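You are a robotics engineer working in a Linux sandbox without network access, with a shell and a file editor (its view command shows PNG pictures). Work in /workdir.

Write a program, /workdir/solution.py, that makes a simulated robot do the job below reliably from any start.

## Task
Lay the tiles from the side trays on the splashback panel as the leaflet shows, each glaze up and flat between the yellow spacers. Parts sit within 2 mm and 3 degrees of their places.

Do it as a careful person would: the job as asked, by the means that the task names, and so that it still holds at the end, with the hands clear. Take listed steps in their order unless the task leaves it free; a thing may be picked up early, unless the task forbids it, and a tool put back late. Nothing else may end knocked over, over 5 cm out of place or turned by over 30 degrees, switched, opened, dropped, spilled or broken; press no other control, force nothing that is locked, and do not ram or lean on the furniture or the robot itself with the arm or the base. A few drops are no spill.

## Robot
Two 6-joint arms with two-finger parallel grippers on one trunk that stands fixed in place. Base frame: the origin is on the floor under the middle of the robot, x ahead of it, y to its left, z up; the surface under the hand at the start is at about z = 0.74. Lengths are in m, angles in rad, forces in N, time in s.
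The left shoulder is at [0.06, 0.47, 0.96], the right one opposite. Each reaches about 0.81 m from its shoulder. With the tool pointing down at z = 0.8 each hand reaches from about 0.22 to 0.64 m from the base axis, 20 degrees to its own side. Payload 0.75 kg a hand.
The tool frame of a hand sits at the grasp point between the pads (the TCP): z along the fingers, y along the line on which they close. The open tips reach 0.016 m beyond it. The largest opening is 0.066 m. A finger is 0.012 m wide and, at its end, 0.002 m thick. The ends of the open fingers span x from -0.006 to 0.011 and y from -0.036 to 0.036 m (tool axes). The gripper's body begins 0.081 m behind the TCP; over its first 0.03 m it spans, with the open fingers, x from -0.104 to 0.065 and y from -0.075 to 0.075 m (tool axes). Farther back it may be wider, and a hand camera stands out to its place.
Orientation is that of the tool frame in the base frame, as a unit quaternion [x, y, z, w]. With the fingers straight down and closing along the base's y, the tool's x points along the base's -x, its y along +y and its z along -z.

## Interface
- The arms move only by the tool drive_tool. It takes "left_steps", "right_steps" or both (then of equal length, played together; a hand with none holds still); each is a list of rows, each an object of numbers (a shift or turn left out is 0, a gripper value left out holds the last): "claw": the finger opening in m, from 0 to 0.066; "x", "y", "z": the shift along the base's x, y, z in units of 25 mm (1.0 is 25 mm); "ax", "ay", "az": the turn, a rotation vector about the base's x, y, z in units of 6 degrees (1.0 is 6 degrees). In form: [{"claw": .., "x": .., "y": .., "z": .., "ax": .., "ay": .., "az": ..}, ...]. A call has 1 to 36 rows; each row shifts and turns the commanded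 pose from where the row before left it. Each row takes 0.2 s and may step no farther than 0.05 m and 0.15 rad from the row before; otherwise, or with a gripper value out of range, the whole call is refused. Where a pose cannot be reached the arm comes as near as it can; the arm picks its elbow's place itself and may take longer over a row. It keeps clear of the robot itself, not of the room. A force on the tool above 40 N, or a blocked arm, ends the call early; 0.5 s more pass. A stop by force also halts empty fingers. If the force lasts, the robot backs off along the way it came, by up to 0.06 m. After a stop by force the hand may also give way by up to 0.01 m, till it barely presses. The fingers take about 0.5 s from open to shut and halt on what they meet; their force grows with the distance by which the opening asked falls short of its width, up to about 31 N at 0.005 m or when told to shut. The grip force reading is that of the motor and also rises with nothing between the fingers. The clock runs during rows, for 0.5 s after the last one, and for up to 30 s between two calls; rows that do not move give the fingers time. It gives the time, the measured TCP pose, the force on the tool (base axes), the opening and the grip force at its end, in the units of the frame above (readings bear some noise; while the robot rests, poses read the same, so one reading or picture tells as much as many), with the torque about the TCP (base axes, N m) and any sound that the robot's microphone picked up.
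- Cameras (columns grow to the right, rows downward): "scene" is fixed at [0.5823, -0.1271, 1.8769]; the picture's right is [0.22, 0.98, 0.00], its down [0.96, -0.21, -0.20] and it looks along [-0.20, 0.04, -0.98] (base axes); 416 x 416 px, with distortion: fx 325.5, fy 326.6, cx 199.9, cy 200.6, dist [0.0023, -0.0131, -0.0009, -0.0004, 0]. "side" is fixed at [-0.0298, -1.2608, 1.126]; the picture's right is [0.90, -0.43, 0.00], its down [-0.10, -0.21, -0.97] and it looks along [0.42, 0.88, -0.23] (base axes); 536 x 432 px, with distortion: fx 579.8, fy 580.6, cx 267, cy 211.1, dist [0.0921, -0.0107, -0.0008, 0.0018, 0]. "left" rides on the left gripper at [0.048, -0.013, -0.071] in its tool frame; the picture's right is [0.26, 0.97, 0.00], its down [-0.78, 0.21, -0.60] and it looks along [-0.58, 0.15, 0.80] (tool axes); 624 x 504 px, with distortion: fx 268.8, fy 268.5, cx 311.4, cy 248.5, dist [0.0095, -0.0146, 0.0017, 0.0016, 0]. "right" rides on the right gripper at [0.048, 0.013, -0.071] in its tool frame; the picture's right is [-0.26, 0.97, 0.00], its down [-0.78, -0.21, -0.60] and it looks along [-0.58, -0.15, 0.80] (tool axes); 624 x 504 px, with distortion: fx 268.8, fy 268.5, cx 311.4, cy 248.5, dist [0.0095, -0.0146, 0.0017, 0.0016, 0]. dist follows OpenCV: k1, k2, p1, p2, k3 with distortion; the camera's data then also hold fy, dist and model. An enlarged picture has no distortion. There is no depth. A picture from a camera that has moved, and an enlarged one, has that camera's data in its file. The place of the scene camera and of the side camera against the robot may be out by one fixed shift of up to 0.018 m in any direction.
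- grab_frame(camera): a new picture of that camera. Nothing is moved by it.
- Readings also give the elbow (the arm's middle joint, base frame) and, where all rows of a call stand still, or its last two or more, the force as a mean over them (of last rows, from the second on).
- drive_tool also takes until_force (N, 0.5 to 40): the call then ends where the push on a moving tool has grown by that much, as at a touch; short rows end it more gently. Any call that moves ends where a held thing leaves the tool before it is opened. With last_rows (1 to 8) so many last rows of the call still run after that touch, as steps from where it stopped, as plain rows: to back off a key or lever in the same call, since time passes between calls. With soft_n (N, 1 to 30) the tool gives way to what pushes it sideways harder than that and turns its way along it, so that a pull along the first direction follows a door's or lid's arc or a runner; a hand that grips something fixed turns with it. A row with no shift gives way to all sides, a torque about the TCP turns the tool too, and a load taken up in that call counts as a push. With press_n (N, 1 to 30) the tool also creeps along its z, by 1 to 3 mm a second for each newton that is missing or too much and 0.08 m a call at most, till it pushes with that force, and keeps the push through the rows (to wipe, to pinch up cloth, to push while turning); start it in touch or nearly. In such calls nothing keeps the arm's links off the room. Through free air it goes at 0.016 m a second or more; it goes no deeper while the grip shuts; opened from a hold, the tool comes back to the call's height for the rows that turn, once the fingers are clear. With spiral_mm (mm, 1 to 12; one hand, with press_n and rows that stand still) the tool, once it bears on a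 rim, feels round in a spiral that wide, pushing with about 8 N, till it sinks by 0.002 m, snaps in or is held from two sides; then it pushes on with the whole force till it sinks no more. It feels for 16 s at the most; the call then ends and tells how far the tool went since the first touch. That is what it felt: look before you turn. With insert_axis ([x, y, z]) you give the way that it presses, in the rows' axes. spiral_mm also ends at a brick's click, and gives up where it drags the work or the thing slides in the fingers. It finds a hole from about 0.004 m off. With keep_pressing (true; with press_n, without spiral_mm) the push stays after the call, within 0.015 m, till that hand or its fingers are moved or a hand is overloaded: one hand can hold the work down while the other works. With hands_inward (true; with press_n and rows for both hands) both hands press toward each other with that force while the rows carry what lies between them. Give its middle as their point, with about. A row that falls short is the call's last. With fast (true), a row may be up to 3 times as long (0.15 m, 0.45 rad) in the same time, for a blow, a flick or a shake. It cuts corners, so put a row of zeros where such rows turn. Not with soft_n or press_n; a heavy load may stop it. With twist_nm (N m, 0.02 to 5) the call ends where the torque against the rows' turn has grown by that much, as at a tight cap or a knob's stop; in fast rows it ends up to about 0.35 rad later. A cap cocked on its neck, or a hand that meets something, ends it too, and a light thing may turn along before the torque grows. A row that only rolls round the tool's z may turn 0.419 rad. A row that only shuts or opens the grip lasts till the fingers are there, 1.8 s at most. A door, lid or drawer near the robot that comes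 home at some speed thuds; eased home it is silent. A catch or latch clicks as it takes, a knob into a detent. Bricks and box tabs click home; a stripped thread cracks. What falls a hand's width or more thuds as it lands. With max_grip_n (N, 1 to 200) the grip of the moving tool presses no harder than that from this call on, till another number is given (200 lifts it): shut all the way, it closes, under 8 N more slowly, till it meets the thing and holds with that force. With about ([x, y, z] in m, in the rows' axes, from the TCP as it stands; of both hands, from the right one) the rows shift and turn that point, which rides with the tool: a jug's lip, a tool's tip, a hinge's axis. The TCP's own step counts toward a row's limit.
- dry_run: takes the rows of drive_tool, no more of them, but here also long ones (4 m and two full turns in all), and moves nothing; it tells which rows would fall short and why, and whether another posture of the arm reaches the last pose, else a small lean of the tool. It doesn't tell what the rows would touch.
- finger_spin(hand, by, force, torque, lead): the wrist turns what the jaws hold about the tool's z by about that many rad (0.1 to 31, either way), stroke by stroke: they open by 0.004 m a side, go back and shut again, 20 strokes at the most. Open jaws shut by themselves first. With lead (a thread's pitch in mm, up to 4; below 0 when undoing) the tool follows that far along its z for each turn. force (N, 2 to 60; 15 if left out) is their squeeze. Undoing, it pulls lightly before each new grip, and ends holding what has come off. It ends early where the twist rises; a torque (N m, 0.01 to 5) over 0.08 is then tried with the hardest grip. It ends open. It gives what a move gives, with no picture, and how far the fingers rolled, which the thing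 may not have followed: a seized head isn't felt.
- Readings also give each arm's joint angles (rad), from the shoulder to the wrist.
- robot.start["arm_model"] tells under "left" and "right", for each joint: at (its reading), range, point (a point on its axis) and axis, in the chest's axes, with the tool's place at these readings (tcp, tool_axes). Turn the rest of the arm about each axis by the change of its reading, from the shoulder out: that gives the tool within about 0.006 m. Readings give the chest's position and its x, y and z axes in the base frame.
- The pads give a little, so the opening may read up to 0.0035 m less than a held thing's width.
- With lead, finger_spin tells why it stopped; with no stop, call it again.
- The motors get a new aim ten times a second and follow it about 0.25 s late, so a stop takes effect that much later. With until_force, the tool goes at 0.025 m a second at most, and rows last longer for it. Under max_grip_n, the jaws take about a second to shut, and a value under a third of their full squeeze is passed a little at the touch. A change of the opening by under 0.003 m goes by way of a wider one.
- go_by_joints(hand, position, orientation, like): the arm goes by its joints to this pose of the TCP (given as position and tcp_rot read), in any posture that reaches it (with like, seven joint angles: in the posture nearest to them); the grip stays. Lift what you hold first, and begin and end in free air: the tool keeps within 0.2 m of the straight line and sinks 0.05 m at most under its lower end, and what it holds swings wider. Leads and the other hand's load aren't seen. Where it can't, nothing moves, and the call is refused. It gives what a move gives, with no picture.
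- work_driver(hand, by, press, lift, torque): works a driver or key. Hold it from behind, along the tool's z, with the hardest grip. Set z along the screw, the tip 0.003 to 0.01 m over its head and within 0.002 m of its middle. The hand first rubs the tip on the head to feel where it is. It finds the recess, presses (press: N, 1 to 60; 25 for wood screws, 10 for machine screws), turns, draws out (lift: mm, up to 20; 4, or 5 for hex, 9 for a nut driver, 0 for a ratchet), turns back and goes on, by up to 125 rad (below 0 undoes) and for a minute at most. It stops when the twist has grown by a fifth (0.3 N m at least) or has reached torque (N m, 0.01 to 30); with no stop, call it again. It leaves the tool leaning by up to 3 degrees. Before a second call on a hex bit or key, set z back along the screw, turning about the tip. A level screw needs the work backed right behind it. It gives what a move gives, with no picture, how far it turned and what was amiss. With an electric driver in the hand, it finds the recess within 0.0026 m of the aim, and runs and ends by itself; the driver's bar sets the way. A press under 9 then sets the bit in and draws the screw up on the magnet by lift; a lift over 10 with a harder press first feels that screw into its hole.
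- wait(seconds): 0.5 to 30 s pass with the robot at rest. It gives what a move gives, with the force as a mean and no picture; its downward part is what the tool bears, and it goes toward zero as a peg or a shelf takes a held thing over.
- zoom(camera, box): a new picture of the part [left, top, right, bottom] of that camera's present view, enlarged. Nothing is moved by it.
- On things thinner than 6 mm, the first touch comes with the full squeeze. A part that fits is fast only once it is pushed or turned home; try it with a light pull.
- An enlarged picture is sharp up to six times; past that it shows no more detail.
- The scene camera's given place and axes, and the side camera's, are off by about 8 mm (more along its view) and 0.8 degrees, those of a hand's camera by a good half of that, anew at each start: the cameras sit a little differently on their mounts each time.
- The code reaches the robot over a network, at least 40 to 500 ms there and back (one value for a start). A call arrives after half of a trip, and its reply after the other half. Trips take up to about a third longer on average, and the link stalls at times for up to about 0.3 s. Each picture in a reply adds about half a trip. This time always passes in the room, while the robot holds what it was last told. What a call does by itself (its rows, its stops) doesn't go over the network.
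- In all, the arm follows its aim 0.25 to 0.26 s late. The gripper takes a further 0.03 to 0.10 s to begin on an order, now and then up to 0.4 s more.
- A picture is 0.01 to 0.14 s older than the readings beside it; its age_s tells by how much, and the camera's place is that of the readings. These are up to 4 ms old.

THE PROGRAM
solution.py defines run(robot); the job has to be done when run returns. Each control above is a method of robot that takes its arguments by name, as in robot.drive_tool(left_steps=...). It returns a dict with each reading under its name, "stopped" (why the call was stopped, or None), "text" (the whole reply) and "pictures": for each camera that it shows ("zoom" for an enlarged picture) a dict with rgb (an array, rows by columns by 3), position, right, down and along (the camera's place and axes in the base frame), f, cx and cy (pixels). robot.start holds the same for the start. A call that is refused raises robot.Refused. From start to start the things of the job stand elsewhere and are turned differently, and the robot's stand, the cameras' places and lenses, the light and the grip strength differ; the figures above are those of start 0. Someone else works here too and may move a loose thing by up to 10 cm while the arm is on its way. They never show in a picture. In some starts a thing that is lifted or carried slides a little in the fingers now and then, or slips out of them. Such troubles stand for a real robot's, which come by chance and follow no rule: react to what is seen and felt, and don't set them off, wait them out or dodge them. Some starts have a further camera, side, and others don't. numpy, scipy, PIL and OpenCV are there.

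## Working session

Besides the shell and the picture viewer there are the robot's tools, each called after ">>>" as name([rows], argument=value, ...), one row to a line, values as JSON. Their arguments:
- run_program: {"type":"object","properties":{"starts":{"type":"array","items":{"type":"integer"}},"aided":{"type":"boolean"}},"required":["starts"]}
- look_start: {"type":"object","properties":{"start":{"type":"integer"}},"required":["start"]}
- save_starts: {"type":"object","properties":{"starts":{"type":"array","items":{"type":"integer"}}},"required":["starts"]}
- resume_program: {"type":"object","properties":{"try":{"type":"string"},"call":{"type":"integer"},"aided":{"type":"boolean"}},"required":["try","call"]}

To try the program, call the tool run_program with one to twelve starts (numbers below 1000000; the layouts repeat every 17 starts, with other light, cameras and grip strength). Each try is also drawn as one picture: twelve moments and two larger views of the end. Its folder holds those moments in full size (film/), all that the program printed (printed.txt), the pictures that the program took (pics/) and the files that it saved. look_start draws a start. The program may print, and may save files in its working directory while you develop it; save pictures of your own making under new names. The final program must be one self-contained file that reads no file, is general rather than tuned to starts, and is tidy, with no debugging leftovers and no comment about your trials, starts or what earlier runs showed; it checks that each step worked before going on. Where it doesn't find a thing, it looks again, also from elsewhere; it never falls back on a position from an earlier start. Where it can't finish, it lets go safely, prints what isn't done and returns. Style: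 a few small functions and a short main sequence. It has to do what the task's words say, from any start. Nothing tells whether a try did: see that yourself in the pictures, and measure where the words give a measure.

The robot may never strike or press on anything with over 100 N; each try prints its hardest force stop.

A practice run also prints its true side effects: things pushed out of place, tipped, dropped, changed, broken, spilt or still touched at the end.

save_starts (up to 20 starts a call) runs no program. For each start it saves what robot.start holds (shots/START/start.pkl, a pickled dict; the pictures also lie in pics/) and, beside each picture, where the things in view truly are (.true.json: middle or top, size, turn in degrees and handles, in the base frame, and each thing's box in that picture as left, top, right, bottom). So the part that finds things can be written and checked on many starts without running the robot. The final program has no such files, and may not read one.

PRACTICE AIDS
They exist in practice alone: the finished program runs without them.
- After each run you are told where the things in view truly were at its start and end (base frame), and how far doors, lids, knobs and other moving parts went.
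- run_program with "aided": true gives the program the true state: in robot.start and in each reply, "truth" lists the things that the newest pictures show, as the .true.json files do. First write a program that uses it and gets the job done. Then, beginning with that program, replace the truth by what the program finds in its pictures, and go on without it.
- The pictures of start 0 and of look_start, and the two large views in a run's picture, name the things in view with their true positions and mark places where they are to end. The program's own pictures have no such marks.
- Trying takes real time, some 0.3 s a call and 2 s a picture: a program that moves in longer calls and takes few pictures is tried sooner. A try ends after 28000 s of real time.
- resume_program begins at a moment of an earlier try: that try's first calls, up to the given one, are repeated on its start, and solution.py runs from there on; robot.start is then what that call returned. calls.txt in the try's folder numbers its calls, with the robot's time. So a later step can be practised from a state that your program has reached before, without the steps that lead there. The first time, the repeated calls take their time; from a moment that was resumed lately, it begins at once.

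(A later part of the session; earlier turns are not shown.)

>>> run_program(starts=[131,132,133,134,135,136,137,138,139,140,141,142])

```text
start 131: the program ran to its end; ended at 1169 s after 603 calls; force stops 0; side effects: none; picture: runs/043_start131/film.png
truly, at the start (base frame, m): small black tile middle [0.57, 0.319, 0.749], turned -80.0 degrees; small black tile middle [0.498, 0.308, 0.749], turned -81.0 degrees; small black tile middle [0.427, 0.297, 0.749], turned -82.0 degrees; small blue tile middle [0.558, 0.389, 0.749], turned -84.0 degrees; small blue tile middle [0.487, 0.379, 0.749], turned -82.0 degrees; small blue tile middle [0.418, 0.368, 0.749], turned -81.0 degrees; small white tile middle [0.593, -0.481, 0.749], turned 176.0 degrees; small white tile middle [0.504, -0.477, 0.749], turned -81.0 degrees; small white tile middle [0.434, -0.489, 0.749], turned -83.0 degrees; small white tile middle [0.363, -0.5, 0.749], turned -84.0 degrees; small white tile middle [0.563, -0.394, 0.749], turned -78.0 degrees; small white tile middle [0.491, -0.406, 0.749], turned -82.0 degrees; small white tile middle [0.422, -0.418, 0.749], turned -79.0 degrees; small white tile middle [0.351, -0.429, 0.749], turned -83.0 degrees; small white tile middle [0.551, -0.325, 0.749], turned -80.0 degrees; small white tile middle [0.48, -0.337, 0.749], turned -80.0 degrees
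truly, at the end (base frame, m): small black tile middle [0.496, 0.015, 0.766], turned -90.0 degrees; small black tile middle [0.495, -0.087, 0.766], turned -90.0 degrees; small black tile middle [0.495, -0.191, 0.766], turned -89.0 degrees; small blue tile middle [0.496, -0.035, 0.766], turned -90.0 degrees; small blue tile middle [0.495, 0.067, 0.766], turned -90.0 degrees; small blue tile middle [0.496, -0.138, 0.766], turned -90.0 degrees; small white tile middle [0.444, -0.191, 0.766], turned -90.0 degrees; small white tile middle [0.547, 0.068, 0.766], turned -90.0 degrees; small white tile middle [0.546, -0.191, 0.766], turned -90.0 degrees; small white tile middle [0.444, 0.068, 0.766], turned 0.0 degrees; small white tile middle [0.547, -0.036, 0.766], turned 0.0 degrees; small white tile middle [0.547, -0.138, 0.766], turned -90.0 degrees; small white tile middle [0.444, -0.035, 0.766], turned -90.0 degrees; small white tile middle [0.444, -0.138, 0.766], turned 0.0 degrees; small white tile middle [0.547, 0.015, 0.766], turned -90.0 degrees; small white tile middle [0.547, -0.087, 0.766], turned -90.0 degrees
laid 18

start 132: the program ran to its end; ended at 1123 s after 588 calls; force stops 0; side effects: none; picture: runs/043_start132/film.png
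truly, at the start (base frame, m): small black tile middle [0.577, 0.309, 0.749], turned -95.0 degrees; small black tile middle [0.505, 0.317, 0.749], turned -96.0 degrees; small black tile middle [0.433, 0.324, 0.749], turned -96.0 degrees; small blue tile middle [0.584, 0.38, 0.749], turned -99.0 degrees; small blue tile middle [0.512, 0.388, 0.749], turned -97.0 degrees; small blue tile middle [0.442, 0.395, 0.749], turned -95.0 degrees; small white tile middle [0.598, -0.468, 0.749], turned 149.0 degrees; small white tile middle [0.519, -0.476, 0.749], turned -76.0 degrees; small white tile middle [0.451, -0.495, 0.749], turned -77.0 degrees; small white tile middle [0.381, -0.513, 0.749], turned -78.0 degrees; small white tile middle [0.57, -0.388, 0.749], turned -72.0 degrees; small white tile middle [0.5, -0.407, 0.749], turned -76.0 degrees; small white tile middle [0.432, -0.425, 0.749], turned -73.0 degrees; small white tile middle [0.363, -0.444, 0.749], turned -77.0 degrees; small white tile middle [0.552, -0.321, 0.749], turned -74.0 degrees; small white tile middle [0.482, -0.339, 0.749], turned -74.0 degrees
truly, at the end (base frame, m): small black tile middle [0.495, -0.087, 0.766], turned -90.0 degrees; small black tile middle [0.496, -0.191, 0.766], turned -90.0 degrees; small black tile middle [0.496, 0.016, 0.766], turned -180.0 degrees; small blue tile middle [0.496, 0.068, 0.766], turned -90.0 degrees; small blue tile middle [0.496, -0.035, 0.766], turned -90.0 degrees; small blue tile middle [0.496, -0.138, 0.766], turned 180.0 degrees; small white tile middle [0.547, 0.016, 0.766], turned 180.0 degrees; small white tile middle [0.547, -0.088, 0.766], turned -90.0 degrees; small white tile middle [0.444, -0.191, 0.766], turned 90.0 degrees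; small white tile middle [0.444, -0.035, 0.766], turned 0.0 degrees; small white tile middle [0.547, 0.068, 0.766], turned -90.0 degrees; small white tile middle [0.547, -0.138, 0.766], turned -90.0 degrees; small white tile middle [0.444, 0.016, 0.766], turned 0.0 degrees; small white tile middle [0.444, -0.087, 0.766], turned 0.0 degrees; small white tile middle [0.547, -0.035, 0.766], turned 0.0 degrees; small white tile middle [0.547, -0.191, 0.766], turned -90.0 degrees
laid 18

start 133: the program ran to its end; ended at 1398 s after 622 calls; force stops 0; side effects: none; picture: runs/043_start133/film.png
truly, at the start (base frame, m): small black tile middle [0.532, 0.296, 0.749], turned -80.0 degrees; small black tile middle [0.464, 0.273, 0.749], turned -11.0 degrees; small black tile middle [0.389, 0.274, 0.749], turned -81.0 degrees; small blue tile middle [0.52, 0.367, 0.749], turned -84.0 degrees; small blue tile middle [0.449, 0.356, 0.749], turned -82.0 degrees; small blue tile middle [0.38, 0.345, 0.749], turned -80.0 degrees; small white tile middle [0.581, -0.523, 0.749], turned -99.0 degrees; small white tile middle [0.509, -0.512, 0.749], turned -99.0 degrees; small white tile middle [0.439, -0.503, 0.749], turned -100.0 degrees; small white tile middle [0.368, -0.492, 0.749], turned -101.0 degrees; small white tile middle [0.59, -0.451, 0.749], turned -95.0 degrees; small white tile middle [0.518, -0.441, 0.749], turned -99.0 degrees; small white tile middle [0.449, -0.431, 0.749], turned -96.0 degrees; small white tile middle [0.378, -0.421, 0.749], turned -100.0 degrees; small white tile middle [0.6, -0.382, 0.749], turned -97.0 degrees; small white tile middle [0.529, -0.372, 0.749], turned -97.0 degrees
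truly, at the end (base frame, m): small black tile middle [0.495, -0.034, 0.766], turned 0.0 degrees; small black tile middle [0.495, -0.241, 0.766], turned -90.0 degrees; small black tile middle [0.495, -0.137, 0.766], turned -90.0 degrees; small blue tile middle [0.496, 0.018, 0.766], turned 0.0 degrees; small blue tile middle [0.495, -0.085, 0.766], turned -90.0 degrees; small blue tile middle [0.495, -0.188, 0.766], turned -90.0 degrees; small white tile middle [0.548, -0.085, 0.766], turned -90.0 degrees; small white tile middle [0.547, -0.241, 0.766], turned -90.0 degrees; small white tile middle [0.444, -0.085, 0.766], turned -180.0 degrees; small white tile middle [0.444, -0.241, 0.766], turned -180.0 degrees; small white tile middle [0.547, -0.034, 0.766], turned 0.0 degrees; small white tile middle [0.547, -0.188, 0.766], turned -90.0 degrees; small white tile middle [0.444, -0.034, 0.766], turned -90.0 degrees; small white tile middle [0.444, -0.188, 0.766], turned -180.0 degrees; small white tile middle [0.547, 0.018, 0.766], turned -90.0 degrees; small white tile middle [0.547, -0.137, 0.766], turned -90.0 degrees
laid 18

start 134: the program ran to its end; ended at 2228 s after 981 calls; force stops 0; side effects: none; picture: runs/043_start134/film.png
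truly, at the start (base frame, m): small black tile middle [0.535, 0.385, 0.749], turned -65.0 degrees; small black tile middle [0.468, 0.356, 0.749], turned -66.0 degrees; small black tile middle [0.402, 0.327, 0.749], turned -67.0 degrees; small blue tile middle [0.505, 0.45, 0.749], turned -69.0 degrees; small blue tile middle [0.439, 0.421, 0.749], turned -67.0 degrees; small blue tile middle [0.375, 0.392, 0.749], turned -65.0 degrees; small white tile middle [0.721, -0.439, 0.749], turned -95.0 degrees; small white tile middle [0.648, -0.433, 0.749], turned -95.0 degrees; small white tile middle [0.578, -0.428, 0.749], turned -97.0 degrees; small white tile middle [0.506, -0.421, 0.749], turned -98.0 degrees; small white tile middle [0.725, -0.367, 0.749], turned -92.0 degrees; small white tile middle [0.653, -0.361, 0.749], turned -96.0 degrees; small white tile middle [0.584, -0.356, 0.749], turned -93.0 degrees; small white tile middle [0.512, -0.35, 0.749], turned -97.0 degrees; small white tile middle [0.731, -0.297, 0.749], turned -94.0 degrees; small white tile middle [0.66, -0.291, 0.749], turned -94.0 degrees
truly, at the end (base frame, m): small black tile middle [0.495, -0.037, 0.766], turned -90.0 degrees; small black tile middle [0.495, -0.141, 0.766], turned -90.0 degrees; small black tile middle [0.402, 0.327, 0.749], turned -67.0 degrees; small blue tile middle [0.495, -0.088, 0.766], turned -180.0 degrees; small blue tile middle [0.439, 0.421, 0.749], turned -67.0 degrees; small blue tile middle [0.375, 0.392, 0.749], turned -65.0 degrees; small white tile middle [0.721, -0.439, 0.749], turned -95.0 degrees; small white tile middle [0.547, 0.066, 0.766], turned -180.0 degrees; small white tile middle [0.578, -0.428, 0.749], turned -97.0 degrees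; small white tile middle [0.506, -0.421, 0.749], turned -98.0 degrees; small white tile middle [0.547, -0.037, 0.766], turned -90.0 degrees; small white tile middle [0.547, -0.088, 0.766], turned -90.0 degrees; small white tile middle [0.584, -0.356, 0.749], turned -93.0 degrees; small white tile middle [0.512, -0.35, 0.749], turned -97.0 degrees; small white tile middle [0.363, -0.015, 0.745], turned -89.0 degrees; small white tile middle [0.547, 0.014, 0.766], turned -90.0 degrees
Not done: 11 tiles are not laid, as the fingers did not close on a tile.
Not done: the white tile of row 2, column 4.
Not done: the white tile of row 2, column 5.
Not done: the blue tile of row 1, column 3.
Not done: the black tile of row 1, column 4.
Not done: the blue tile of row 1, column 5.
Not done: the white tile of row 0, column 2.
Not done: the white tile of row 0, column 3.
Not done: the white tile of row 0, column 1.
Not done: the white tile of row 0, column 4.
Not done: the white tile of row 0, column 0.
Not done: the white tile of row 0, column 5.
laid 7

start 135: the program ran to its end; ended at 1081 s after 546 calls; force stops 0; side effects: none; picture: runs/043_start135/film.png
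truly, at the start (base frame, m): small black tile middle [0.623, 0.389, 0.749], turned -73.0 degrees; small black tile middle [0.553, 0.37, 0.749], turned -74.0 degrees; small black tile middle [0.483, 0.35, 0.749], turned -75.0 degrees; small blue tile middle [0.603, 0.458, 0.749], turned -77.0 degrees; small blue tile middle [0.533, 0.439, 0.749], turned -75.0 degrees; small blue tile middle [0.466, 0.419, 0.749], turned -74.0 degrees; small white tile middle [0.644, -0.508, 0.749], turned -125.0 degrees; small white tile middle [0.582, -0.473, 0.749], turned -111.0 degrees; small white tile middle [0.516, -0.448, 0.749], turned -113.0 degrees; small white tile middle [0.449, -0.421, 0.749], turned -114.0 degrees; small white tile middle [0.675, -0.431, 0.749], turned -108.0 degrees; small white tile middle [0.607, -0.405, 0.749], turned -112.0 degrees; small white tile middle [0.542, -0.38, 0.749], turned -109.0 degrees; small white tile middle [0.474, -0.355, 0.749], turned -113.0 degrees; small white tile middle [0.699, -0.366, 0.749], turned -110.0 degrees; small white tile middle [0.633, -0.34, 0.749], turned -110.0 degrees
truly, at the end (base frame, m): small black tile middle [0.496, -0.037, 0.766], turned -90.0 degrees; small black tile middle [0.495, 0.065, 0.766], turned -90.0 degrees; small black tile middle [0.495, -0.141, 0.766], turned -90.0 degrees; small blue tile middle [0.496, 0.014, 0.766], turned -90.0 degrees; small blue tile middle [0.495, -0.088, 0.766], turned -90.0 degrees; small blue tile middle [0.495, 0.117, 0.766], turned -90.0 degrees; small white tile middle [0.547, 0.117, 0.766], turned 180.0 degrees; small white tile middle [0.445, 0.014, 0.766], turned -90.0 degrees; small white tile middle [0.444, -0.088, 0.766], turned -90.0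 degrees; small white tile middle [0.444, -0.141, 0.766], turned -90.0 degrees; small white tile middle [0.546, -0.037, 0.766], turned -90.0 degrees; small white tile middle [0.547, -0.088, 0.766], turned -90.0 degrees; small white tile middle [0.444, 0.065, 0.766], turned -90.0 degrees; small white tile middle [0.444, 0.118, 0.766], turned -89.0 degrees; small white tile middle [0.547, 0.014, 0.766], turned -90.0 degrees; small white tile middle [0.547, 0.066, 0.766], turned -90.0 degrees
laid 18

start 136: the program ran to its end; ended at 1074 s after 590 calls; force stops 0; side effects: none; picture: runs/043_start136/film.png
truly, at the start (base frame, m): small black tile middle [0.517, 0.326, 0.749], turned -76.0 degrees; small black tile middle [0.446, 0.31, 0.749], turned -77.0 degrees; small black tile middle [0.376, 0.293, 0.749], turned -77.0 degrees; small blue tile middle [0.5, 0.395, 0.749], turned -80.0 degrees; small blue tile middle [0.43, 0.379, 0.749], turned -78.0 degrees; small blue tile middle [0.361, 0.363, 0.749], turned -76.0 degrees; small white tile middle [0.621, -0.478, 0.749], turned -77.0 degrees; small white tile middle [0.55, -0.495, 0.749], turned -77.0 degrees; small white tile middle [0.482, -0.512, 0.749], turned -79.0 degrees; small white tile middle [0.411, -0.528, 0.749], turned -79.0 degrees; small white tile middle [0.603, -0.408, 0.749], turned -74.0 degrees; small white tile middle [0.532, -0.425, 0.749], turned -77.0 degrees; small white tile middle [0.465, -0.442, 0.749], turned -75.0 degrees; small white tile middle [0.395, -0.459, 0.749], turned -78.0 degrees; small white tile middle [0.586, -0.34, 0.749], turned -76.0 degrees; small white tile middle [0.517, -0.357, 0.749], turned -75.0 degrees
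truly, at the end (base frame, m): small black tile middle [0.496, 0.015, 0.766], turned -90.0 degrees; small black tile middle [0.496, -0.087, 0.766], turned -90.0 degrees; small black tile middle [0.495, -0.191, 0.766], turned -90.0 degrees; small blue tile middle [0.495, -0.035, 0.766], turned -90.0 degrees; small blue tile middle [0.496, 0.068, 0.766], turned -90.0 degrees; small blue tile middle [0.496, -0.138, 0.766], turned 180.0 degrees; small white tile middle [0.548, 0.015, 0.766], turned -90.0 degrees; small white tile middle [0.547, -0.087, 0.766], turned 0.0 degrees; small white tile middle [0.444, 0.015, 0.766], turned 0.0 degrees; small white tile middle [0.444, -0.087, 0.766], turned 0.0 degrees; small white tile middle [0.547, -0.035, 0.766], turned 0.0 degrees; small white tile middle [0.547, -0.138, 0.766], turned -90.0 degrees; small white tile middle [0.444, -0.035, 0.766], turned -90.0 degrees; small white tile middle [0.445, -0.138, 0.766], turned 0.0 degrees; small white tile middle [0.547, 0.068, 0.766], turned -90.0 degrees; small white tile middle [0.547, -0.191, 0.766], turned -90.0 degrees
laid 18

start 137: the program ran to its end; ended at 1062 s after 557 calls; force stops 2, the hardest at 40 N; side effects: none; picture: runs/043_start137/film.png
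truly, at the start (base frame, m): small black tile middle [0.49, 0.291, 0.749], turned -96.0 degrees; small black tile middle [0.417, 0.301, 0.749], turned -97.0 degrees; small black tile middle [0.346, 0.31, 0.749], turned -98.0 degrees; small blue tile middle [0.498, 0.362, 0.749], turned -100.0 degrees; small blue tile middle [0.426, 0.372, 0.749], turned -98.0 degrees; small blue tile middle [0.357, 0.381, 0.749], turned -97.0 degrees; small white tile middle [0.667, -0.528, 0.749], turned -10.0 degrees; small white tile middle [0.602, -0.511, 0.749], turned -100.0 degrees; small white tile middle [0.533, -0.5, 0.749], turned -101.0 degrees; small white tile middle [0.461, -0.488, 0.749], turned -102.0 degrees; small white tile middle [0.684, -0.451, 0.749], turned -96.0 degrees; small white tile middle [0.613, -0.44, 0.749], turned -100.0 degrees; small white tile middle [0.544, -0.429, 0.749], turned -97.0 degrees; small white tile middle [0.473, -0.417, 0.749], turned -101.0 degrees; small white tile middle [0.695, -0.382, 0.749], turned -98.0 degrees; small white tile middle [0.625, -0.37, 0.749], turned -98.0 degrees
truly, at the end (base frame, m): small black tile middle [0.495, 0.016, 0.766], turned -180.0 degrees; small black tile middle [0.495, -0.087, 0.766], turned -90.0 degrees; small black tile middle [0.495, -0.191, 0.766], turned -180.0 degrees; small blue tile middle [0.495, -0.035, 0.766], turned -180.0 degrees; small blue tile middle [0.496, -0.138, 0.766], turned -90.0 degrees; small blue tile middle [0.495, 0.067, 0.766], turned -180.0 degrees; small white tile middle [0.547, 0.067, 0.766], turned 0.0 degrees; small white tile middle [0.547, -0.191, 0.766], turned -89.0 degrees; small white tile middle [0.444, 0.067, 0.766], turned -90.0 degrees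; small white tile middle [0.444, -0.138, 0.766], turned -90.0 degrees; small white tile middle [0.547, 0.015, 0.766], turned -90.0 degrees; small white tile middle [0.547, -0.138, 0.766], turned -90.0 degrees; small white tile middle [0.445, -0.035, 0.766], turned -90.0 degrees; small white tile middle [0.444, -0.087, 0.766], turned -90.0 degrees; small white tile middle [0.547, -0.035, 0.766], turned -90.0 degrees; small white tile middle [0.547, -0.088, 0.766], turned -90.0 degrees
laid 18

start 138: the program ran to its end; ended at 1027 s after 532 calls; force stops 0; side effects: none; picture: runs/043_start138/film.png
truly, at the start (base frame, m): small black tile middle [0.54, 0.361, 0.749], turned -103.0 degrees; small black tile middle [0.469, 0.379, 0.749], turned -104.0 degrees; small black tile middle [0.399, 0.397, 0.749], turned -105.0 degrees; small blue tile middle [0.556, 0.43, 0.749], turned -107.0 degrees; small blue tile middle [0.487, 0.448, 0.749], turned -105.0 degrees; small blue tile middle [0.418, 0.465, 0.749], turned -103.0 degrees; small white tile middle [0.675, -0.423, 0.749], turned -74.0 degrees; small white tile middle [0.605, -0.444, 0.749], turned -74.0 degrees; small white tile middle [0.538, -0.465, 0.749], turned -76.0 degrees; small white tile middle [0.468, -0.485, 0.749], turned -76.0 degrees; small white tile middle [0.653, -0.355, 0.749], turned -71.0 degrees; small white tile middle [0.584, -0.376, 0.749], turned -74.0 degrees; small white tile middle [0.517, -0.396, 0.749], turned -72.0 degrees; small white tile middle [0.448, -0.416, 0.749], turned -75.0 degrees; small white tile middle [0.633, -0.288, 0.749], turned -73.0 degrees; small white tile middle [0.568, -0.294, 0.749], turned 25.0 degrees
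truly, at the end (base frame, m): small black tile middle [0.496, 0.065, 0.766], turned -90.0 degrees; small black tile middle [0.496, -0.037, 0.766], turned -90.0 degrees; small black tile middle [0.496, -0.141, 0.766], turned 180.0 degrees; small blue tile middle [0.496, 0.015, 0.766], turned -180.0 degrees; small blue tile middle [0.495, 0.117, 0.766], turned -90.0 degrees; small blue tile middle [0.496, -0.088, 0.766], turned -90.0 degrees; small white tile middle [0.547, 0.065, 0.766], turned -90.0 degrees; small white tile middle [0.548, 0.015, 0.766], turned 0.0 degrees; small white tile middle [0.547, -0.14, 0.766], turned -90.0 degrees; small white tile middle [0.444, 0.117, 0.766], turned -90.0 degrees; small white tile middle [0.547, -0.037, 0.766], turned -90.0 degrees; small white tile middle [0.547, -0.088, 0.766], turned -90.0 degrees; small white tile middle [0.444, 0.065, 0.766], turned -90.0 degrees; small white tile middle [0.444, -0.088, 0.766], turned -90.0 degrees; small white tile middle [0.547, 0.117, 0.766], turned -91.0 degrees; small white tile middle [0.444, 0.015, 0.766], turned 90.0 degrees
laid 18

start 139: the program ran to its end; ended at 903 s after 499 calls; force stops 0; side effects: none; picture: runs/043_start139/film.png
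truly, at the start (base frame, m): small black tile middle [0.576, 0.302, 0.749], turned -88.0 degrees; small black tile middle [0.504, 0.3, 0.749], turned -89.0 degrees; small black tile middle [0.431, 0.299, 0.749], turned -89.0 degrees; small blue tile middle [0.574, 0.373, 0.749], turned -92.0 degrees; small blue tile middle [0.502, 0.372, 0.749], turned -90.0 degrees; small blue tile middle [0.431, 0.37, 0.749], turned -88.0 degrees; small white tile middle [0.553, -0.533, 0.749], turned -109.0 degrees; small white tile middle [0.484, -0.51, 0.749], turned -109.0 degrees; small white tile middle [0.417, -0.488, 0.749], turned -111.0 degrees; small white tile middle [0.348, -0.465, 0.749], turned -111.0 degrees; small white tile middle [0.574, -0.464, 0.749], turned -106.0 degrees; small white tile middle [0.506, -0.442, 0.749], turned -109.0 degrees; small white tile middle [0.439, -0.419, 0.749], turned -107.0 degrees; small white tile middle [0.371, -0.397, 0.749], turned -110.0 degrees; small white tile middle [0.613, -0.391, 0.749], turned 81.0 degrees; small white tile middle [0.529, -0.375, 0.749], turned -107.0 degrees
truly, at the end (base frame, m): small black tile middle [0.496, 0.015, 0.766], turned -90.0 degrees; small black tile middle [0.496, -0.087, 0.766], turned -90.0 degrees; small black tile middle [0.496, -0.191, 0.766], turned -90.0 degrees; small blue tile middle [0.496, -0.035, 0.766], turned -90.0 degrees; small blue tile middle [0.495, 0.068, 0.766], turned -90.0 degrees; small blue tile middle [0.496, -0.138, 0.766], turned -90.0 degrees; small white tile middle [0.547, 0.068, 0.766], turned -90.0 degrees; small white tile middle [0.547, -0.138, 0.766], turned -90.0 degrees; small white tile middle [0.444, -0.088, 0.766], turned 180.0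 degrees; small white tile middle [0.443, -0.191, 0.766], turned 180.0 degrees; small white tile middle [0.547, -0.035, 0.766], turned -180.0 degrees; small white tile middle [0.546, -0.088, 0.766], turned -90.0 degrees; small white tile middle [0.444, -0.035, 0.766], turned -90.0 degrees; small white tile middle [0.444, 0.067, 0.766], turned -90.0 degrees; small white tile middle [0.444, -0.138, 0.766], turned 0.0 degrees; small white tile middle [0.548, 0.015, 0.766], turned -90.0 degrees
laid 18

start 140: the program ran to its end; ended at 897 s after 498 calls; force stops 0; side effects: none; picture: runs/043_start140/film.png
truly, at the start (base frame, m): small black tile middle [0.572, 0.373, 0.749], turned -61.0 degrees; small black tile middle [0.508, 0.34, 0.749], turned -62.0 degrees; small black tile middle [0.444, 0.306, 0.749], turned -63.0 degrees; small blue tile middle [0.539, 0.436, 0.749], turned -65.0 degrees; small blue tile middle [0.475, 0.403, 0.749], turned -63.0 degrees; small blue tile middle [0.412, 0.37, 0.749], turned -62.0 degrees; small white tile middle [0.755, -0.467, 0.749], turned -90.0 degrees; small white tile middle [0.683, -0.468, 0.749], turned -90.0 degrees; small white tile middle [0.612, -0.469, 0.749], turned -91.0 degrees; small white tile middle [0.54, -0.469, 0.749], turned -92.0 degrees; small white tile middle [0.753, -0.395, 0.749], turned -86.0 degrees; small white tile middle [0.681, -0.396, 0.749], turned -90.0 degrees; small white tile middle [0.611, -0.397, 0.749], turned -87.0 degrees; small white tile middle [0.539, -0.398, 0.749], turned -91.0 degrees; small white tile middle [0.752, -0.325, 0.749], turned -88.0 degrees; small white tile middle [0.681, -0.326, 0.749], turned -88.0 degrees
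truly, at the end (base frame, m): small black tile middle [0.496, 0.015, 0.766], turned -90.0 degrees; small black tile middle [0.496, -0.087, 0.766], turned -90.0 degrees; small black tile middle [0.495, -0.191, 0.766], turned -90.0 degrees; small blue tile middle [0.495, -0.035, 0.766], turned -90.0 degrees; small blue tile middle [0.495, 0.068, 0.766], turned -90.0 degrees; small blue tile middle [0.496, -0.138, 0.766], turned -90.0 degrees; small white tile middle [0.547, 0.015, 0.766], turned -90.0 degrees; small white tile middle [0.547, 0.067, 0.766], turned -91.0 degrees; small white tile middle [0.444, 0.015, 0.766], turned -90.0 degrees; small white tile middle [0.444, -0.087, 0.766], turned -90.0 degrees; small white tile middle [0.444, -0.138, 0.766], turned -90.0 degrees; small white tile middle [0.548, -0.087, 0.766], turned -90.0 degrees; small white tile middle [0.546, -0.191, 0.766], turned -90.0 degrees; small white tile middle [0.444, 0.067, 0.766], turned -90.0 degrees; small white tile middle [0.444, -0.191, 0.766], turned -90.0 degrees; small white tile middle [0.547, -0.035, 0.766], turned -90.0 degrees
laid 18

start 141: the program ran to its end; ended at 934 s after 526 calls; force stops 0; side effects: none; picture: runs/043_start141/film.png
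truly, at the start (base frame, m): small black tile middle [0.613, 0.326, 0.749], turned -75.0 degrees; small black tile middle [0.541, 0.295, 0.749], turned 89.0 degrees; small black tile middle [0.472, 0.292, 0.749], turned -77.0 degrees; small blue tile middle [0.595, 0.395, 0.749], turned -79.0 degrees; small blue tile middle [0.525, 0.379, 0.749], turned -77.0 degrees; small blue tile middle [0.441, 0.365, 0.749], turned -100.0 degrees; small white tile middle [0.713, -0.47, 0.749], turned -82.0 degrees; small white tile middle [0.641, -0.48, 0.749], turned -83.0 degrees; small white tile middle [0.571, -0.49, 0.749], turned -84.0 degrees; small white tile middle [0.499, -0.499, 0.749], turned -85.0 degrees; small white tile middle [0.702, -0.399, 0.749], turned -79.0 degrees; small white tile middle [0.63, -0.409, 0.749], turned -83.0 degrees; small white tile middle [0.561, -0.419, 0.749], turned -80.0 degrees; small white tile middle [0.49, -0.429, 0.749], turned -84.0 degrees; small white tile middle [0.692, -0.33, 0.749], turned -81.0 degrees; small white tile middle [0.621, -0.339, 0.749], turned -81.0 degrees
truly, at the end (base frame, m): small black tile middle [0.495, 0.015, 0.766], turned -90.0 degrees; small black tile middle [0.495, -0.191, 0.766], turned 0.0 degrees; small black tile middle [0.495, -0.087, 0.766], turned -90.0 degrees; small blue tile middle [0.495, -0.035, 0.766], turned -90.0 degrees; small blue tile middle [0.495, 0.068, 0.766], turned -90.0 degrees; small blue tile middle [0.495, -0.138, 0.766], turned -90.0 degrees; small white tile middle [0.547, -0.035, 0.766], turned -90.0 degrees; small white tile middle [0.548, 0.015, 0.766], turned -90.0 degrees; small white tile middle [0.444, 0.015, 0.766], turned -90.0 degrees; small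 white tile middle [0.444, 0.068, 0.766], turned -90.0 degrees; small white tile middle [0.547, -0.087, 0.766], turned -90.0 degrees; small white tile middle [0.548, -0.138, 0.766], turned -90.0 degrees; small white tile middle [0.444, -0.035, 0.766], turned -90.0 degrees; small white tile middle [0.444, -0.138, 0.766], turned -90.0 degrees; small white tile middle [0.547, -0.191, 0.766], turned -90.0 degrees; small white tile middle [0.547, 0.068, 0.766], turned -90.0 degrees
laid 18

start 142: the program ran to its end; ended at 1307 s after 716 calls; force stops 0; side effects: none; picture: runs/043_start142/film.png
truly, at the start (base frame, m): small black tile middle [0.536, 0.349, 0.749], turned -103.0 degrees; small black tile middle [0.467, 0.352, 0.749], turned -19.0 degrees; small black tile middle [0.395, 0.384, 0.749], turned -104.0 degrees; small blue tile middle [0.552, 0.418, 0.749], turned -107.0 degrees; small blue tile middle [0.483, 0.436, 0.749], turned -105.0 degrees; small blue tile middle [0.414, 0.453, 0.749], turned -103.0 degrees; small white tile middle [0.668, -0.404, 0.749], turned -76.0 degrees; small white tile middle [0.598, -0.422, 0.749], turned -77.0 degrees; small white tile middle [0.53, -0.439, 0.749], turned -78.0 degrees; small white tile middle [0.459, -0.456, 0.749], turned -79.0 degrees; small white tile middle [0.65, -0.335, 0.749], turned -73.0 degrees; small white tile middle [0.58, -0.352, 0.749], turned -77.0 degrees; small white tile middle [0.512, -0.369, 0.749], turned -74.0 degrees; small white tile middle [0.442, -0.387, 0.749], turned -78.0 degrees; small white tile middle [0.633, -0.267, 0.749], turned -75.0 degrees; small white tile middle [0.563, -0.284, 0.749], turned -75.0 degrees
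truly, at the end (base frame, m): small black tile middle [0.495, -0.141, 0.766], turned 0.0 degrees; small black tile middle [0.495, -0.037, 0.766], turned 0.0 degrees; small black tile middle [0.495, 0.065, 0.766], turned -180.0 degrees; small blue tile middle [0.496, 0.014, 0.766], turned -180.0 degrees; small blue tile middle [0.496, -0.088, 0.766], turned -180.0 degrees; small blue tile middle [0.495, 0.118, 0.766], turned -180.0 degrees; small white tile middle [0.547, 0.014, 0.766], turned -91.0 degrees; small white tile middle [0.547, -0.088, 0.766], turned -90.0 degrees; small white tile middle [0.547, 0.117, 0.766], turned -90.0 degrees; small white tile middle [0.444, 0.065, 0.766], turned -90.0 degrees; small white tile middle [0.547, 0.066, 0.766], turned -90.0 degrees; small white tile middle [0.444, 0.014, 0.766], turned -90.0 degrees; small white tile middle [0.547, -0.141, 0.766], turned -90.0 degrees; small white tile middle [0.444, -0.141, 0.766], turned 0.0 degrees; small white tile middle [0.547, -0.037, 0.766], turned -90.0 degrees; small white tile middle [0.445, -0.037, 0.766], turned -90.0 degrees
laid 18
```

```bash
cd /workdir && cp -r src src_043 && ls runs | tail -15 && wc -l src/*.py && grep -n "did not close" runs/043_start134/notes.txt | head -40
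```

```text
042_start82
042_start92
042_start99
043_start131
043_start132
043_start133
043_start134
043_start135
043_start136
043_start137
043_start138
043_start139
043_start140
043_start141
043_start142
   65 src/a_base.py
  123 src/b_view.py
  144 src/c_panel.py
  213 src/d_tiles.py
  276 src/e_arm.py
  213 src/f_site.py
  143 src/g_plan.py
  424 src/h_job.py
 1601 total
113:TROUBLE the fingers did not close on a tile 522.8
148:TROUBLE the fingers did not close on a tile 669.5
223:TROUBLE the fingers did not close on a tile 1036.8
245:TROUBLE the fingers did not close on a tile 1125.7
259:TROUBLE the fingers did not close on a tile 1167.8
270:TROUBLE the fingers did not close on a tile 1204.4
290:TROUBLE the fingers did not close on a tile 1279.1
297:TROUBLE the fingers did not close on a tile 1316.0
316:TROUBLE the fingers did not close on a tile 1398.0
324:TROUBLE the fingers did not close on a tile 1444.6
335:TROUBLE the fingers did not close on a tile 1481.0
343:TROUBLE the fingers did not close on a tile 1530.8
362:TROUBLE the fingers did not close on a tile 1611.8
393:TROUBLE the fingers did not close on a tile 1732.8
408:TROUBLE the fingers did not close on a tile 1805.3
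424:TROUBLE the fingers did not close on a tile 1877.2
441:TROUBLE the fingers did not close on a tile 1938.2
473:TROUBLE the fingers did not close on a tile 2095.4
497:TROUBLE the fingers did not close on a tile 2216.8
```

```bash
cd /workdir && cat src/a_base.py src/e_arm.py
```

```text
"""Lays the tiles of the two side trays on the splashback panel, row by row as the leaflet shows."""
import contextlib
import itertools

import cv2
import numpy as np
from scipy.spatial.transform import Rotation

MM = 0.001
DEG = np.pi / 180
TABLE_Z, TRAY_Z, BED_Z = 0.740, 0.744, 0.761
HALF, THICK, BEVEL, GLAZE = 24 * MM, 10 * MM, 1 * MM, 3 * MM
PITCH = 51.5 * MM
# A spacer's bar: half length, half width, half width of its ridge, height of shoulder and ridge.
BAR = np.array([10, 1.22, 0.35, 2.8, 5.0]) * MM
TIP_Z = 16 * MM
SPACERS = np.array([[i * PITCH, j * PITCH, 0] for i in range(4) for j in range(7)])


# ---------------------------------------------------------------- poses

def rot(v):
    return cv2.Rodrigues(np.asarray(v, float))[0]


def rvec(R):
    return Rotation.from_matrix(R).as_rotvec()


def pose(p=(0, 0, 0), R=np.eye(3)):
    T = np.eye(4)
    T[:3, :3], T[:3, 3] = R, p
    return T


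def flat(x, y, z, yaw=0.0):
    return pose((x, y, z), rot([0, 0, yaw]))


def inv(T):
    return pose(-T[:3, :3].T @ T[:3, 3], T[:3, :3].T)


def apply(T, X):
    return np.asarray(X) @ T[:3, :3].T + T[:3, 3]


def twist(T):
    return np.r_[T[:3, 3], rvec(T[:3, :3])]


def untwist(v):
    return pose(v[:3], rot(v[3:]))


def raised(T, dz):
    return pose((0, 0, dz)) @ T


def yaw_of(T):
    return np.arctan2(T[1, 0] - T[0, 1], T[0, 0] + T[1, 1])


def norm(v):
    return np.linalg.norm(v, axis=-1)


# ---------------------------------------------------------------- the arms

SHOULDER = np.array([0.06, 0.47, 0.96])
UPPER_ARM, FOREARM, HAND = 0.3059, 0.300, 0.1997
# Joints: waist, upper arm from the vertical, elbow's bend, forearm's roll, wrist's bend, tool's roll.
LOWEST = np.array([-1.7, -0.9, 0.15, -1.7, 0.3, -2.9])
HIGHEST = np.array([1.7, 1.408, 2.6, 1.7, 2.15, 2.9])
SLACK, BACK_OFF = np.array([[1.5, 19, 3, 3, 3, 3], [4, 21, 9, 9, 9, 9]]) * 1e-3
SAG = np.array([0, 0.024, 0, 0, 0, 0])
CLOSE_VIEW, FINGER_VIEW = [104, 0, 520, 336], [156, 90, 468, 342]


class Trouble(Exception):
    """A step did not work out."""


class ForceStop(Trouble):
    """The arm stopped on its force reading, which the joints' friction alone can raise that far."""


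def tool_turn(yaw, lean):
    """Fingers down, closing across the direction yaw and leaning out along it."""
    return rot([0, 0, yaw]) @ rot([0, np.pi - lean, 0])


def finger_lines(width):
    """The outlines of both fingers as the hand's camera sees them, in the tool frame."""
    line = np.array([[12.3, 19.3, -24], [4.3, 1.5, 16], [4.3, 0, 16], [-5.7, 0, 16], [-23.1, 4.8, -34]]) * MM
    line[:, 1] += width / 2 + 0.1 * MM
    return line[::-1], line * [1, -1, 1]


def fit_fingers(views, widths, T):
    """The tool's pose in the camera's frame, from pictures of the fingers, and the share of edges found."""
    def outline(view, width):
        lines = [np.stack([line[:-1], line[1:]], 1) for line in finger_lines(width)]
        X, _, n = edge_points(view, T, lines, 4.0)
        return X[X[:, 2] > -5 * MM], n[X[:, 2] > -5 * MM]

    steps = np.arange(-18, 18.1, 1.5) * MM
    shifts, score = np.array(list(itertools.product(steps, repeat=3))), 0
    for view, width in zip(views, widths):
        X, n = (part[::3] for part in outline(view, width))
        light = np.minimum(cv2.GaussianBlur(view.rgb[..., 1], (0, 0), 2), np.percentile(view.rgb[..., 1], 50))
        uv = view.px(T, X + shifts[:, None])
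        score = score + (sample(light, uv + 5 * n) - sample(light, uv - 5 * n)).mean(1)
    T = prior = T @ pose(shifts[score.argmax()])
    for reach in (12, 6, 3, 2):
        parts = []
        for view, width in zip(views, widths):
            X, n = outline(view, width)
            uv = view.px(T, X)
            offset, height = peaks(*slopes(view.rgb[..., 1], uv, n, reach))
            parts.append((X, n, uv + offset[:, None] * n, np.clip((height - 8) / 25, 0, 1) * view.sees(uv)))
        X, n, goal, weight = (np.concatenate(part) for part in zip(*parts))
        T, miss = align(views[0], T, X, n, goal, weight, max(reach / 2.5, 0.8), prior, spread(5, 1))
    return T, ((abs(miss) < 1) & (weight > 0.1)).mean()


class Arm:
    """One arm. Its joints come to rest short of their aims, and its camera tells where they really put the tool."""

    def __init__(self, robot, name):
        self.robot, self.name, self.side = robot, name, 1 if name == "left" else -1
        self.shoulder = SHOULDER * [1, self.side, 1]
        self.reading = robot.start
        self.mount = inv(self.read_pose()) @ View(robot.start["pictures"][name]).T
        self.aim, self.way, self.pressed, self.parked = self.q - SAG / 2, np.ones(6), 0.0, False
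        self.errors, self.bearings, self.fixes, self.recent = np.zeros(9), [], [], []
        self.tile, self.held, self.least_bend = None, None, 0.0

    def read_pose(self):
        turn = Rotation.from_quat(self.reading[self.name + "_tcp_rot"]).as_matrix()
        return pose(self.reading[self.name + "_position"], turn)

    @property
    def q(self):
        return self.inverse(self.read_pose())

    @property
    def width(self):
        return self.reading[self.name + "_width"]

    def forward(self, q):
        """The tool's pose at these joint angles, and how it moves with each of them."""
        R, p, joints = np.eye(3), self.shoulder, []
        for angle, axis, length in zip(q, (2, 1, 1, 2, 1, 2), (0, UPPER_ARM, FOREARM, 0, HAND, 0)):
            joints.append((R[:, axis], p))
            R = R @ rot(np.eye(3)[axis] * angle)
            p = p + R[:, 2] * length
        axes, points = np.array(joints).transpose(1, 0, 2)
        return pose(p, R), np.c_[np.cross(axes, p - points), axes].T

    def inverse(self, T):
        """Joint angles for a pose; out of reach, those of the arm stretched toward it."""
        x, y, z = T[:3, 3] - HAND * T[:3, 2] - self.shoulder
        cosine = (x * x + y * y + z * z - UPPER_ARM ** 2 - FOREARM ** 2) / (2 * UPPER_ARM * FOREARM)
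        waist, bend = np.arctan2(y, x), np.arccos(np.clip(cosine, -1, 1))
        upper = np.arctan2(np.hypot(x, y), z) - np.arctan2(FOREARM * np.sin(bend), UPPER_ARM + FOREARM * np.cos(bend))
        M = (rot([0, 0, waist]) @ rot([0, upper + bend, 0])).T @ T[:3, :3]
        return np.array([waist, upper, bend, np.arctan2(M[1, 2], M[0, 2]), np.arccos(np.clip(M[2, 2], -1, 1)),
                         np.arctan2(M[2, 1], -M[2, 0])])

    def solve(self, T):
        """The joint angles that will be read when the tool really is at T."""
        return self.inverse(pose(-self.errors[6:]) @ T) - self.errors[:6]

    def true_pose(self):
        return pose(self.errors[6:]) @ self.forward(self.q + self.errors[:6])[0]

    def room(self, T):
        """How far the joints stay from their limits at T; below 0 if it is out of reach."""
        q = self.solve(T)
        return min((q - LOWEST).min(), (HIGHEST - q).min())

    def tune(self, around):
        """Fits joint offsets and a shift to the places where the tool was seen, above all those near these angles."""
        sigma = np.r_[0.02, 0.03, 0.03, 0.05, 0.05, 0.05, np.ones(3) * 10 * MM]
        for _ in range(3):
            H, g = np.diag(1 / sigma ** 2), -self.errors / sigma ** 2
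            for i, (q, seen) in enumerate(self.recent + self.fixes):
                T, J = self.forward(q + self.errors[:6])
                J = np.c_[J, np.eye(6, 3)]
                miss = np.r_[seen[:3, 3] - T[:3, 3] - self.errors[6:], rvec(seen[:3, :3] @ T[:3, :3].T)]
                w = 1 / (spread(5, 1.5) * ((0.04 if i < len(self.recent) else 0.5) + norm(q - around))) ** 2
                H, g = H + (J.T * w) @ J, g + J.T @ (w * miss)
            self.errors = self.errors + np.linalg.solve(H, g)

    def learn(self, thing, seen):
        """Takes in that a thing of known pose shows at the pose 'seen' in the camera's frame."""
        self.recent.append((self.q, thing @ inv(seen) @ inv(self.mount)))
        self.tune(self.q)

    def forget(self):
        """Drops all that was learnt since the first bearings."""
        self.fixes, self.recent = list(self.bearings), []
        self.tune(self.q)

    def drive(self, aims, claw=None, **options):
        """Moves through these joint angles, one row or more for each."""
        rows, last, self.parked = [], self.forward(self.aim)[0], False
        for aim in np.clip(aims, LOWEST - 0.1, HIGHEST + 0.008):
            T = self.forward(aim)[0]
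            step = np.r_[(T[:3, 3] - last[:3, 3]) / 0.025, rvec(T[:3, :3] @ last[:3, :3].T) / (6 * DEG)]
            count = int(max(norm(step[:3]) / 1.9, norm(step[3:]) / 1.4)) + 1
            row = dict(zip(("x", "y", "z", "ax", "ay", "az"), (step / count).tolist()))
            rows += [row if claw is None else dict(row, claw=float(claw))] * count
            last, self.aim = T, aim
        for first in range(0, len(rows), 36):
            self.reading = self.robot.drive_tool(**{self.name + "_steps": rows[first:first + 36]}, **options)
            why = self.reading["stopped"]
            if why:
                self.aim = self.q - SAG / 2
                if "force" not in why:
                    raise Trouble(why)
                self.least_bend = max(self.least_bend, min(self.q[2] + 0.12, 0.85))
                raise ForceStop(why)

    def park(self):
        """Goes up and aside, out of the way of the other arm and of the scene camera."""
        if not self.parked:
            self.lift(np.clip(0.83 - self.true_pose()[2, 3], 0.01, 0.09))
            self.travel(pose((0.22, 0.74 * self.side, 1.0), tool_turn(45 * DEG * self.side, 0)))
            self.parked = True

    def holds(self):
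        """Whether the fingers have halted at a tile's width; the grip force may dip while a tile is held."""
        return 0.043 < self.width < 0.0495

    def blocked(self):
        """Whether the open fingers bear on something."""
        return not self.holds() and self.reading[self.name + "_force"][2] > 19

    def route(self, start, goal):
        """Poses from start to goal, the wrist on a straight line and the tool no lower than that between its ends."""
        turn = rvec(goal[:3, :3] @ start[:3, :3].T)
        a, b = (apply(T, [0, 0, -HAND]) for T in (start, goal))
        count = int(max(norm(goal[:3, 3] - start[:3, 3]) / 0.035, norm(b - a) / 0.035, norm(turn) / 0.12)) + 1
        path = []
        for t in np.linspace(0, 1, count + 1)[1:]:
            T = pose(a + t * (b - a), rot(t * turn) @ start[:3, :3]) @ pose((0, 0, HAND))
            T[2, 3] = start[2, 3] + t * (goal[2, 3] - start[2, 3])
            path.append(T)
        return path

    def aim_at(self, q, way):
        """What to ask for so that the joints, moving that way, come to rest at q."""
        return q - SAG + way * SLACK

    def absorb(self, q, in_air):
        """Allows from now on for half of what the arm rests off q; near the work, for no more than a light push."""
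        aim, wanted, seen = self.forward(self.aim)[0], self.forward(q)[0], self.read_pose()
        shift = (seen - wanted)[:3, 3] / 2
        if not in_air:
            shift[2] = min(shift[2], 4 * MM - self.pressed)
        self.pressed = 0.0 if in_air else self.pressed + shift[2]
        self.aim = self.inverse(pose(aim[:3, 3] + shift, rot(rvec(seen[:3, :3] @ wanted[:3, :3].T) / 2) @ aim[:3, :3]))

    def descend(self, goal, rise, lead=(), claw=None):
        """Comes down to the goal, each joint taking up its slack from the same side each time; returns the miss."""
        q, above = self.solve(goal), self.solve(raised(goal, rise))
        self.way = np.where(abs(q - above) > 0.08 * rise, np.sign(q - above), self.way)
        back = self.aim_at(above, 0) - self.way * BACK_OFF
        down = [self.aim_at(above + t * (q - above), self.way) for t in (0, 0.5, 1, 1, 1)]
        if not lead:
            back = np.where((above - self.q) * self.way > 0, down[0], back)
        self.drive([*lead, back, back, (back + down[0]) / 2, *down], claw)
        LAGS.append((self.name, len(lead), q, self.way, self.aim, self.q, rise, self.width, self.reading[self.name + "_force"]))  #DBG
        self.absorb(q, in_air=len(lead) > 0)
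        return (self.true_pose() - goal)[:3, 3]

    def settle(self, goal, tries=1, rise=7 * MM):
        """Comes down to the goal, and does so again while the joints stick short of it or slide past it."""
        for _ in range(tries):
            try:
                miss = self.descend(goal, rise)
            except ForceStop:
                say("FORCE STOP", self.reading["stopped"], self.q)  #DBG
                miss = self.descend(goal, rise)
            if abs(miss).max() < 1.3 * MM or self.blocked():
                return

    def travel(self, goal, claw=None):
        """Goes across to a pose above the work."""
        hub = pose((0.42, 0.32 * self.side, 0.9), tool_turn(0, 0))
        above = raised(goal, 5 * MM)
        path = self.route(self.true_pose(), above)
        if min(map(self.room, path[:-1] or path)) < -0.03:
            path = self.route(self.true_pose(), hub) + self.route(hub, above)
        start = [self.solve(T) for T in path]
        for fix in self.recent[-1:]:
            self.fixes = [old for old in self.fixes if norm(old[0] - fix[0]) > 0.2] + [fix]
        self.recent = []
        self.tune(self.solve(goal))
        change = self.solve(above) - start[-1]
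        lead = [self.aim_at(q + change * (i + 1) / len(start), -np.eye(6)[1]) for i, q in enumerate(start)]
        self.descend(goal, 5 * MM, lead, claw)

    def follow(self, poses):
        """Goes through poses that lie on a short straight line."""
        path, length = [self.solve(T) for T in poses], norm((poses[-1] - poses[0])[:3, 3])
        way = np.where(abs(path[-1] - path[0]) > 0.08 * length, np.sign(path[-1] - path[0]), self.way)
        self.drive([self.aim_at(q, way) for q in path])

    def lift(self, height):
        self.follow([raised(self.true_pose(), z) for z in (0, min(height, 8 * MM), min(height, 20 * MM), height)])

    def grip(self, claw, **options):
        self.drive([self.aim] * 2, claw, **options)

    def look(self, box=CLOSE_VIEW):
        """A picture of the hand's camera, with the fingers masked and the camera where it is believed to be."""
        reply = self.robot.zoom(camera=self.name, box=box) if box else self.robot.grab_frame(camera=self.name)
        view = View(reply["pictures"]["zoom" if box else self.name], gain_of(self.robot, self.name))
        view.T = self.true_pose() @ self.mount
        for line in finger_lines(self.width):
            uv = view.px(inv(self.mount), line)
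            uv[[0, -1]] += 4 * (uv[[0, -1]] - uv[[1, -2]])
            cv2.fillPoly(view.hidden, [uv.round().astype(np.int32)], 1)
        view.hidden = cv2.dilate(view.hidden, np.ones((9, 9)))
        return view

    def calibrate(self):
        """Finds how the camera sits on the hand from the outlines of the fingers."""
        views, widths = [], []
        for claw in (0.03, 0.06):
            self.drive([self.aim] * 4, claw)
            views.append(self.look(FINGER_VIEW))
            views[-1].hidden[:] = 0
            widths.append(self.width)
        T, share = fit_fingers(views, widths, inv(self.mount))
        if share < 0.7:
            raise Trouble("the fingers were not seen")
        self.mount = inv(T)
```

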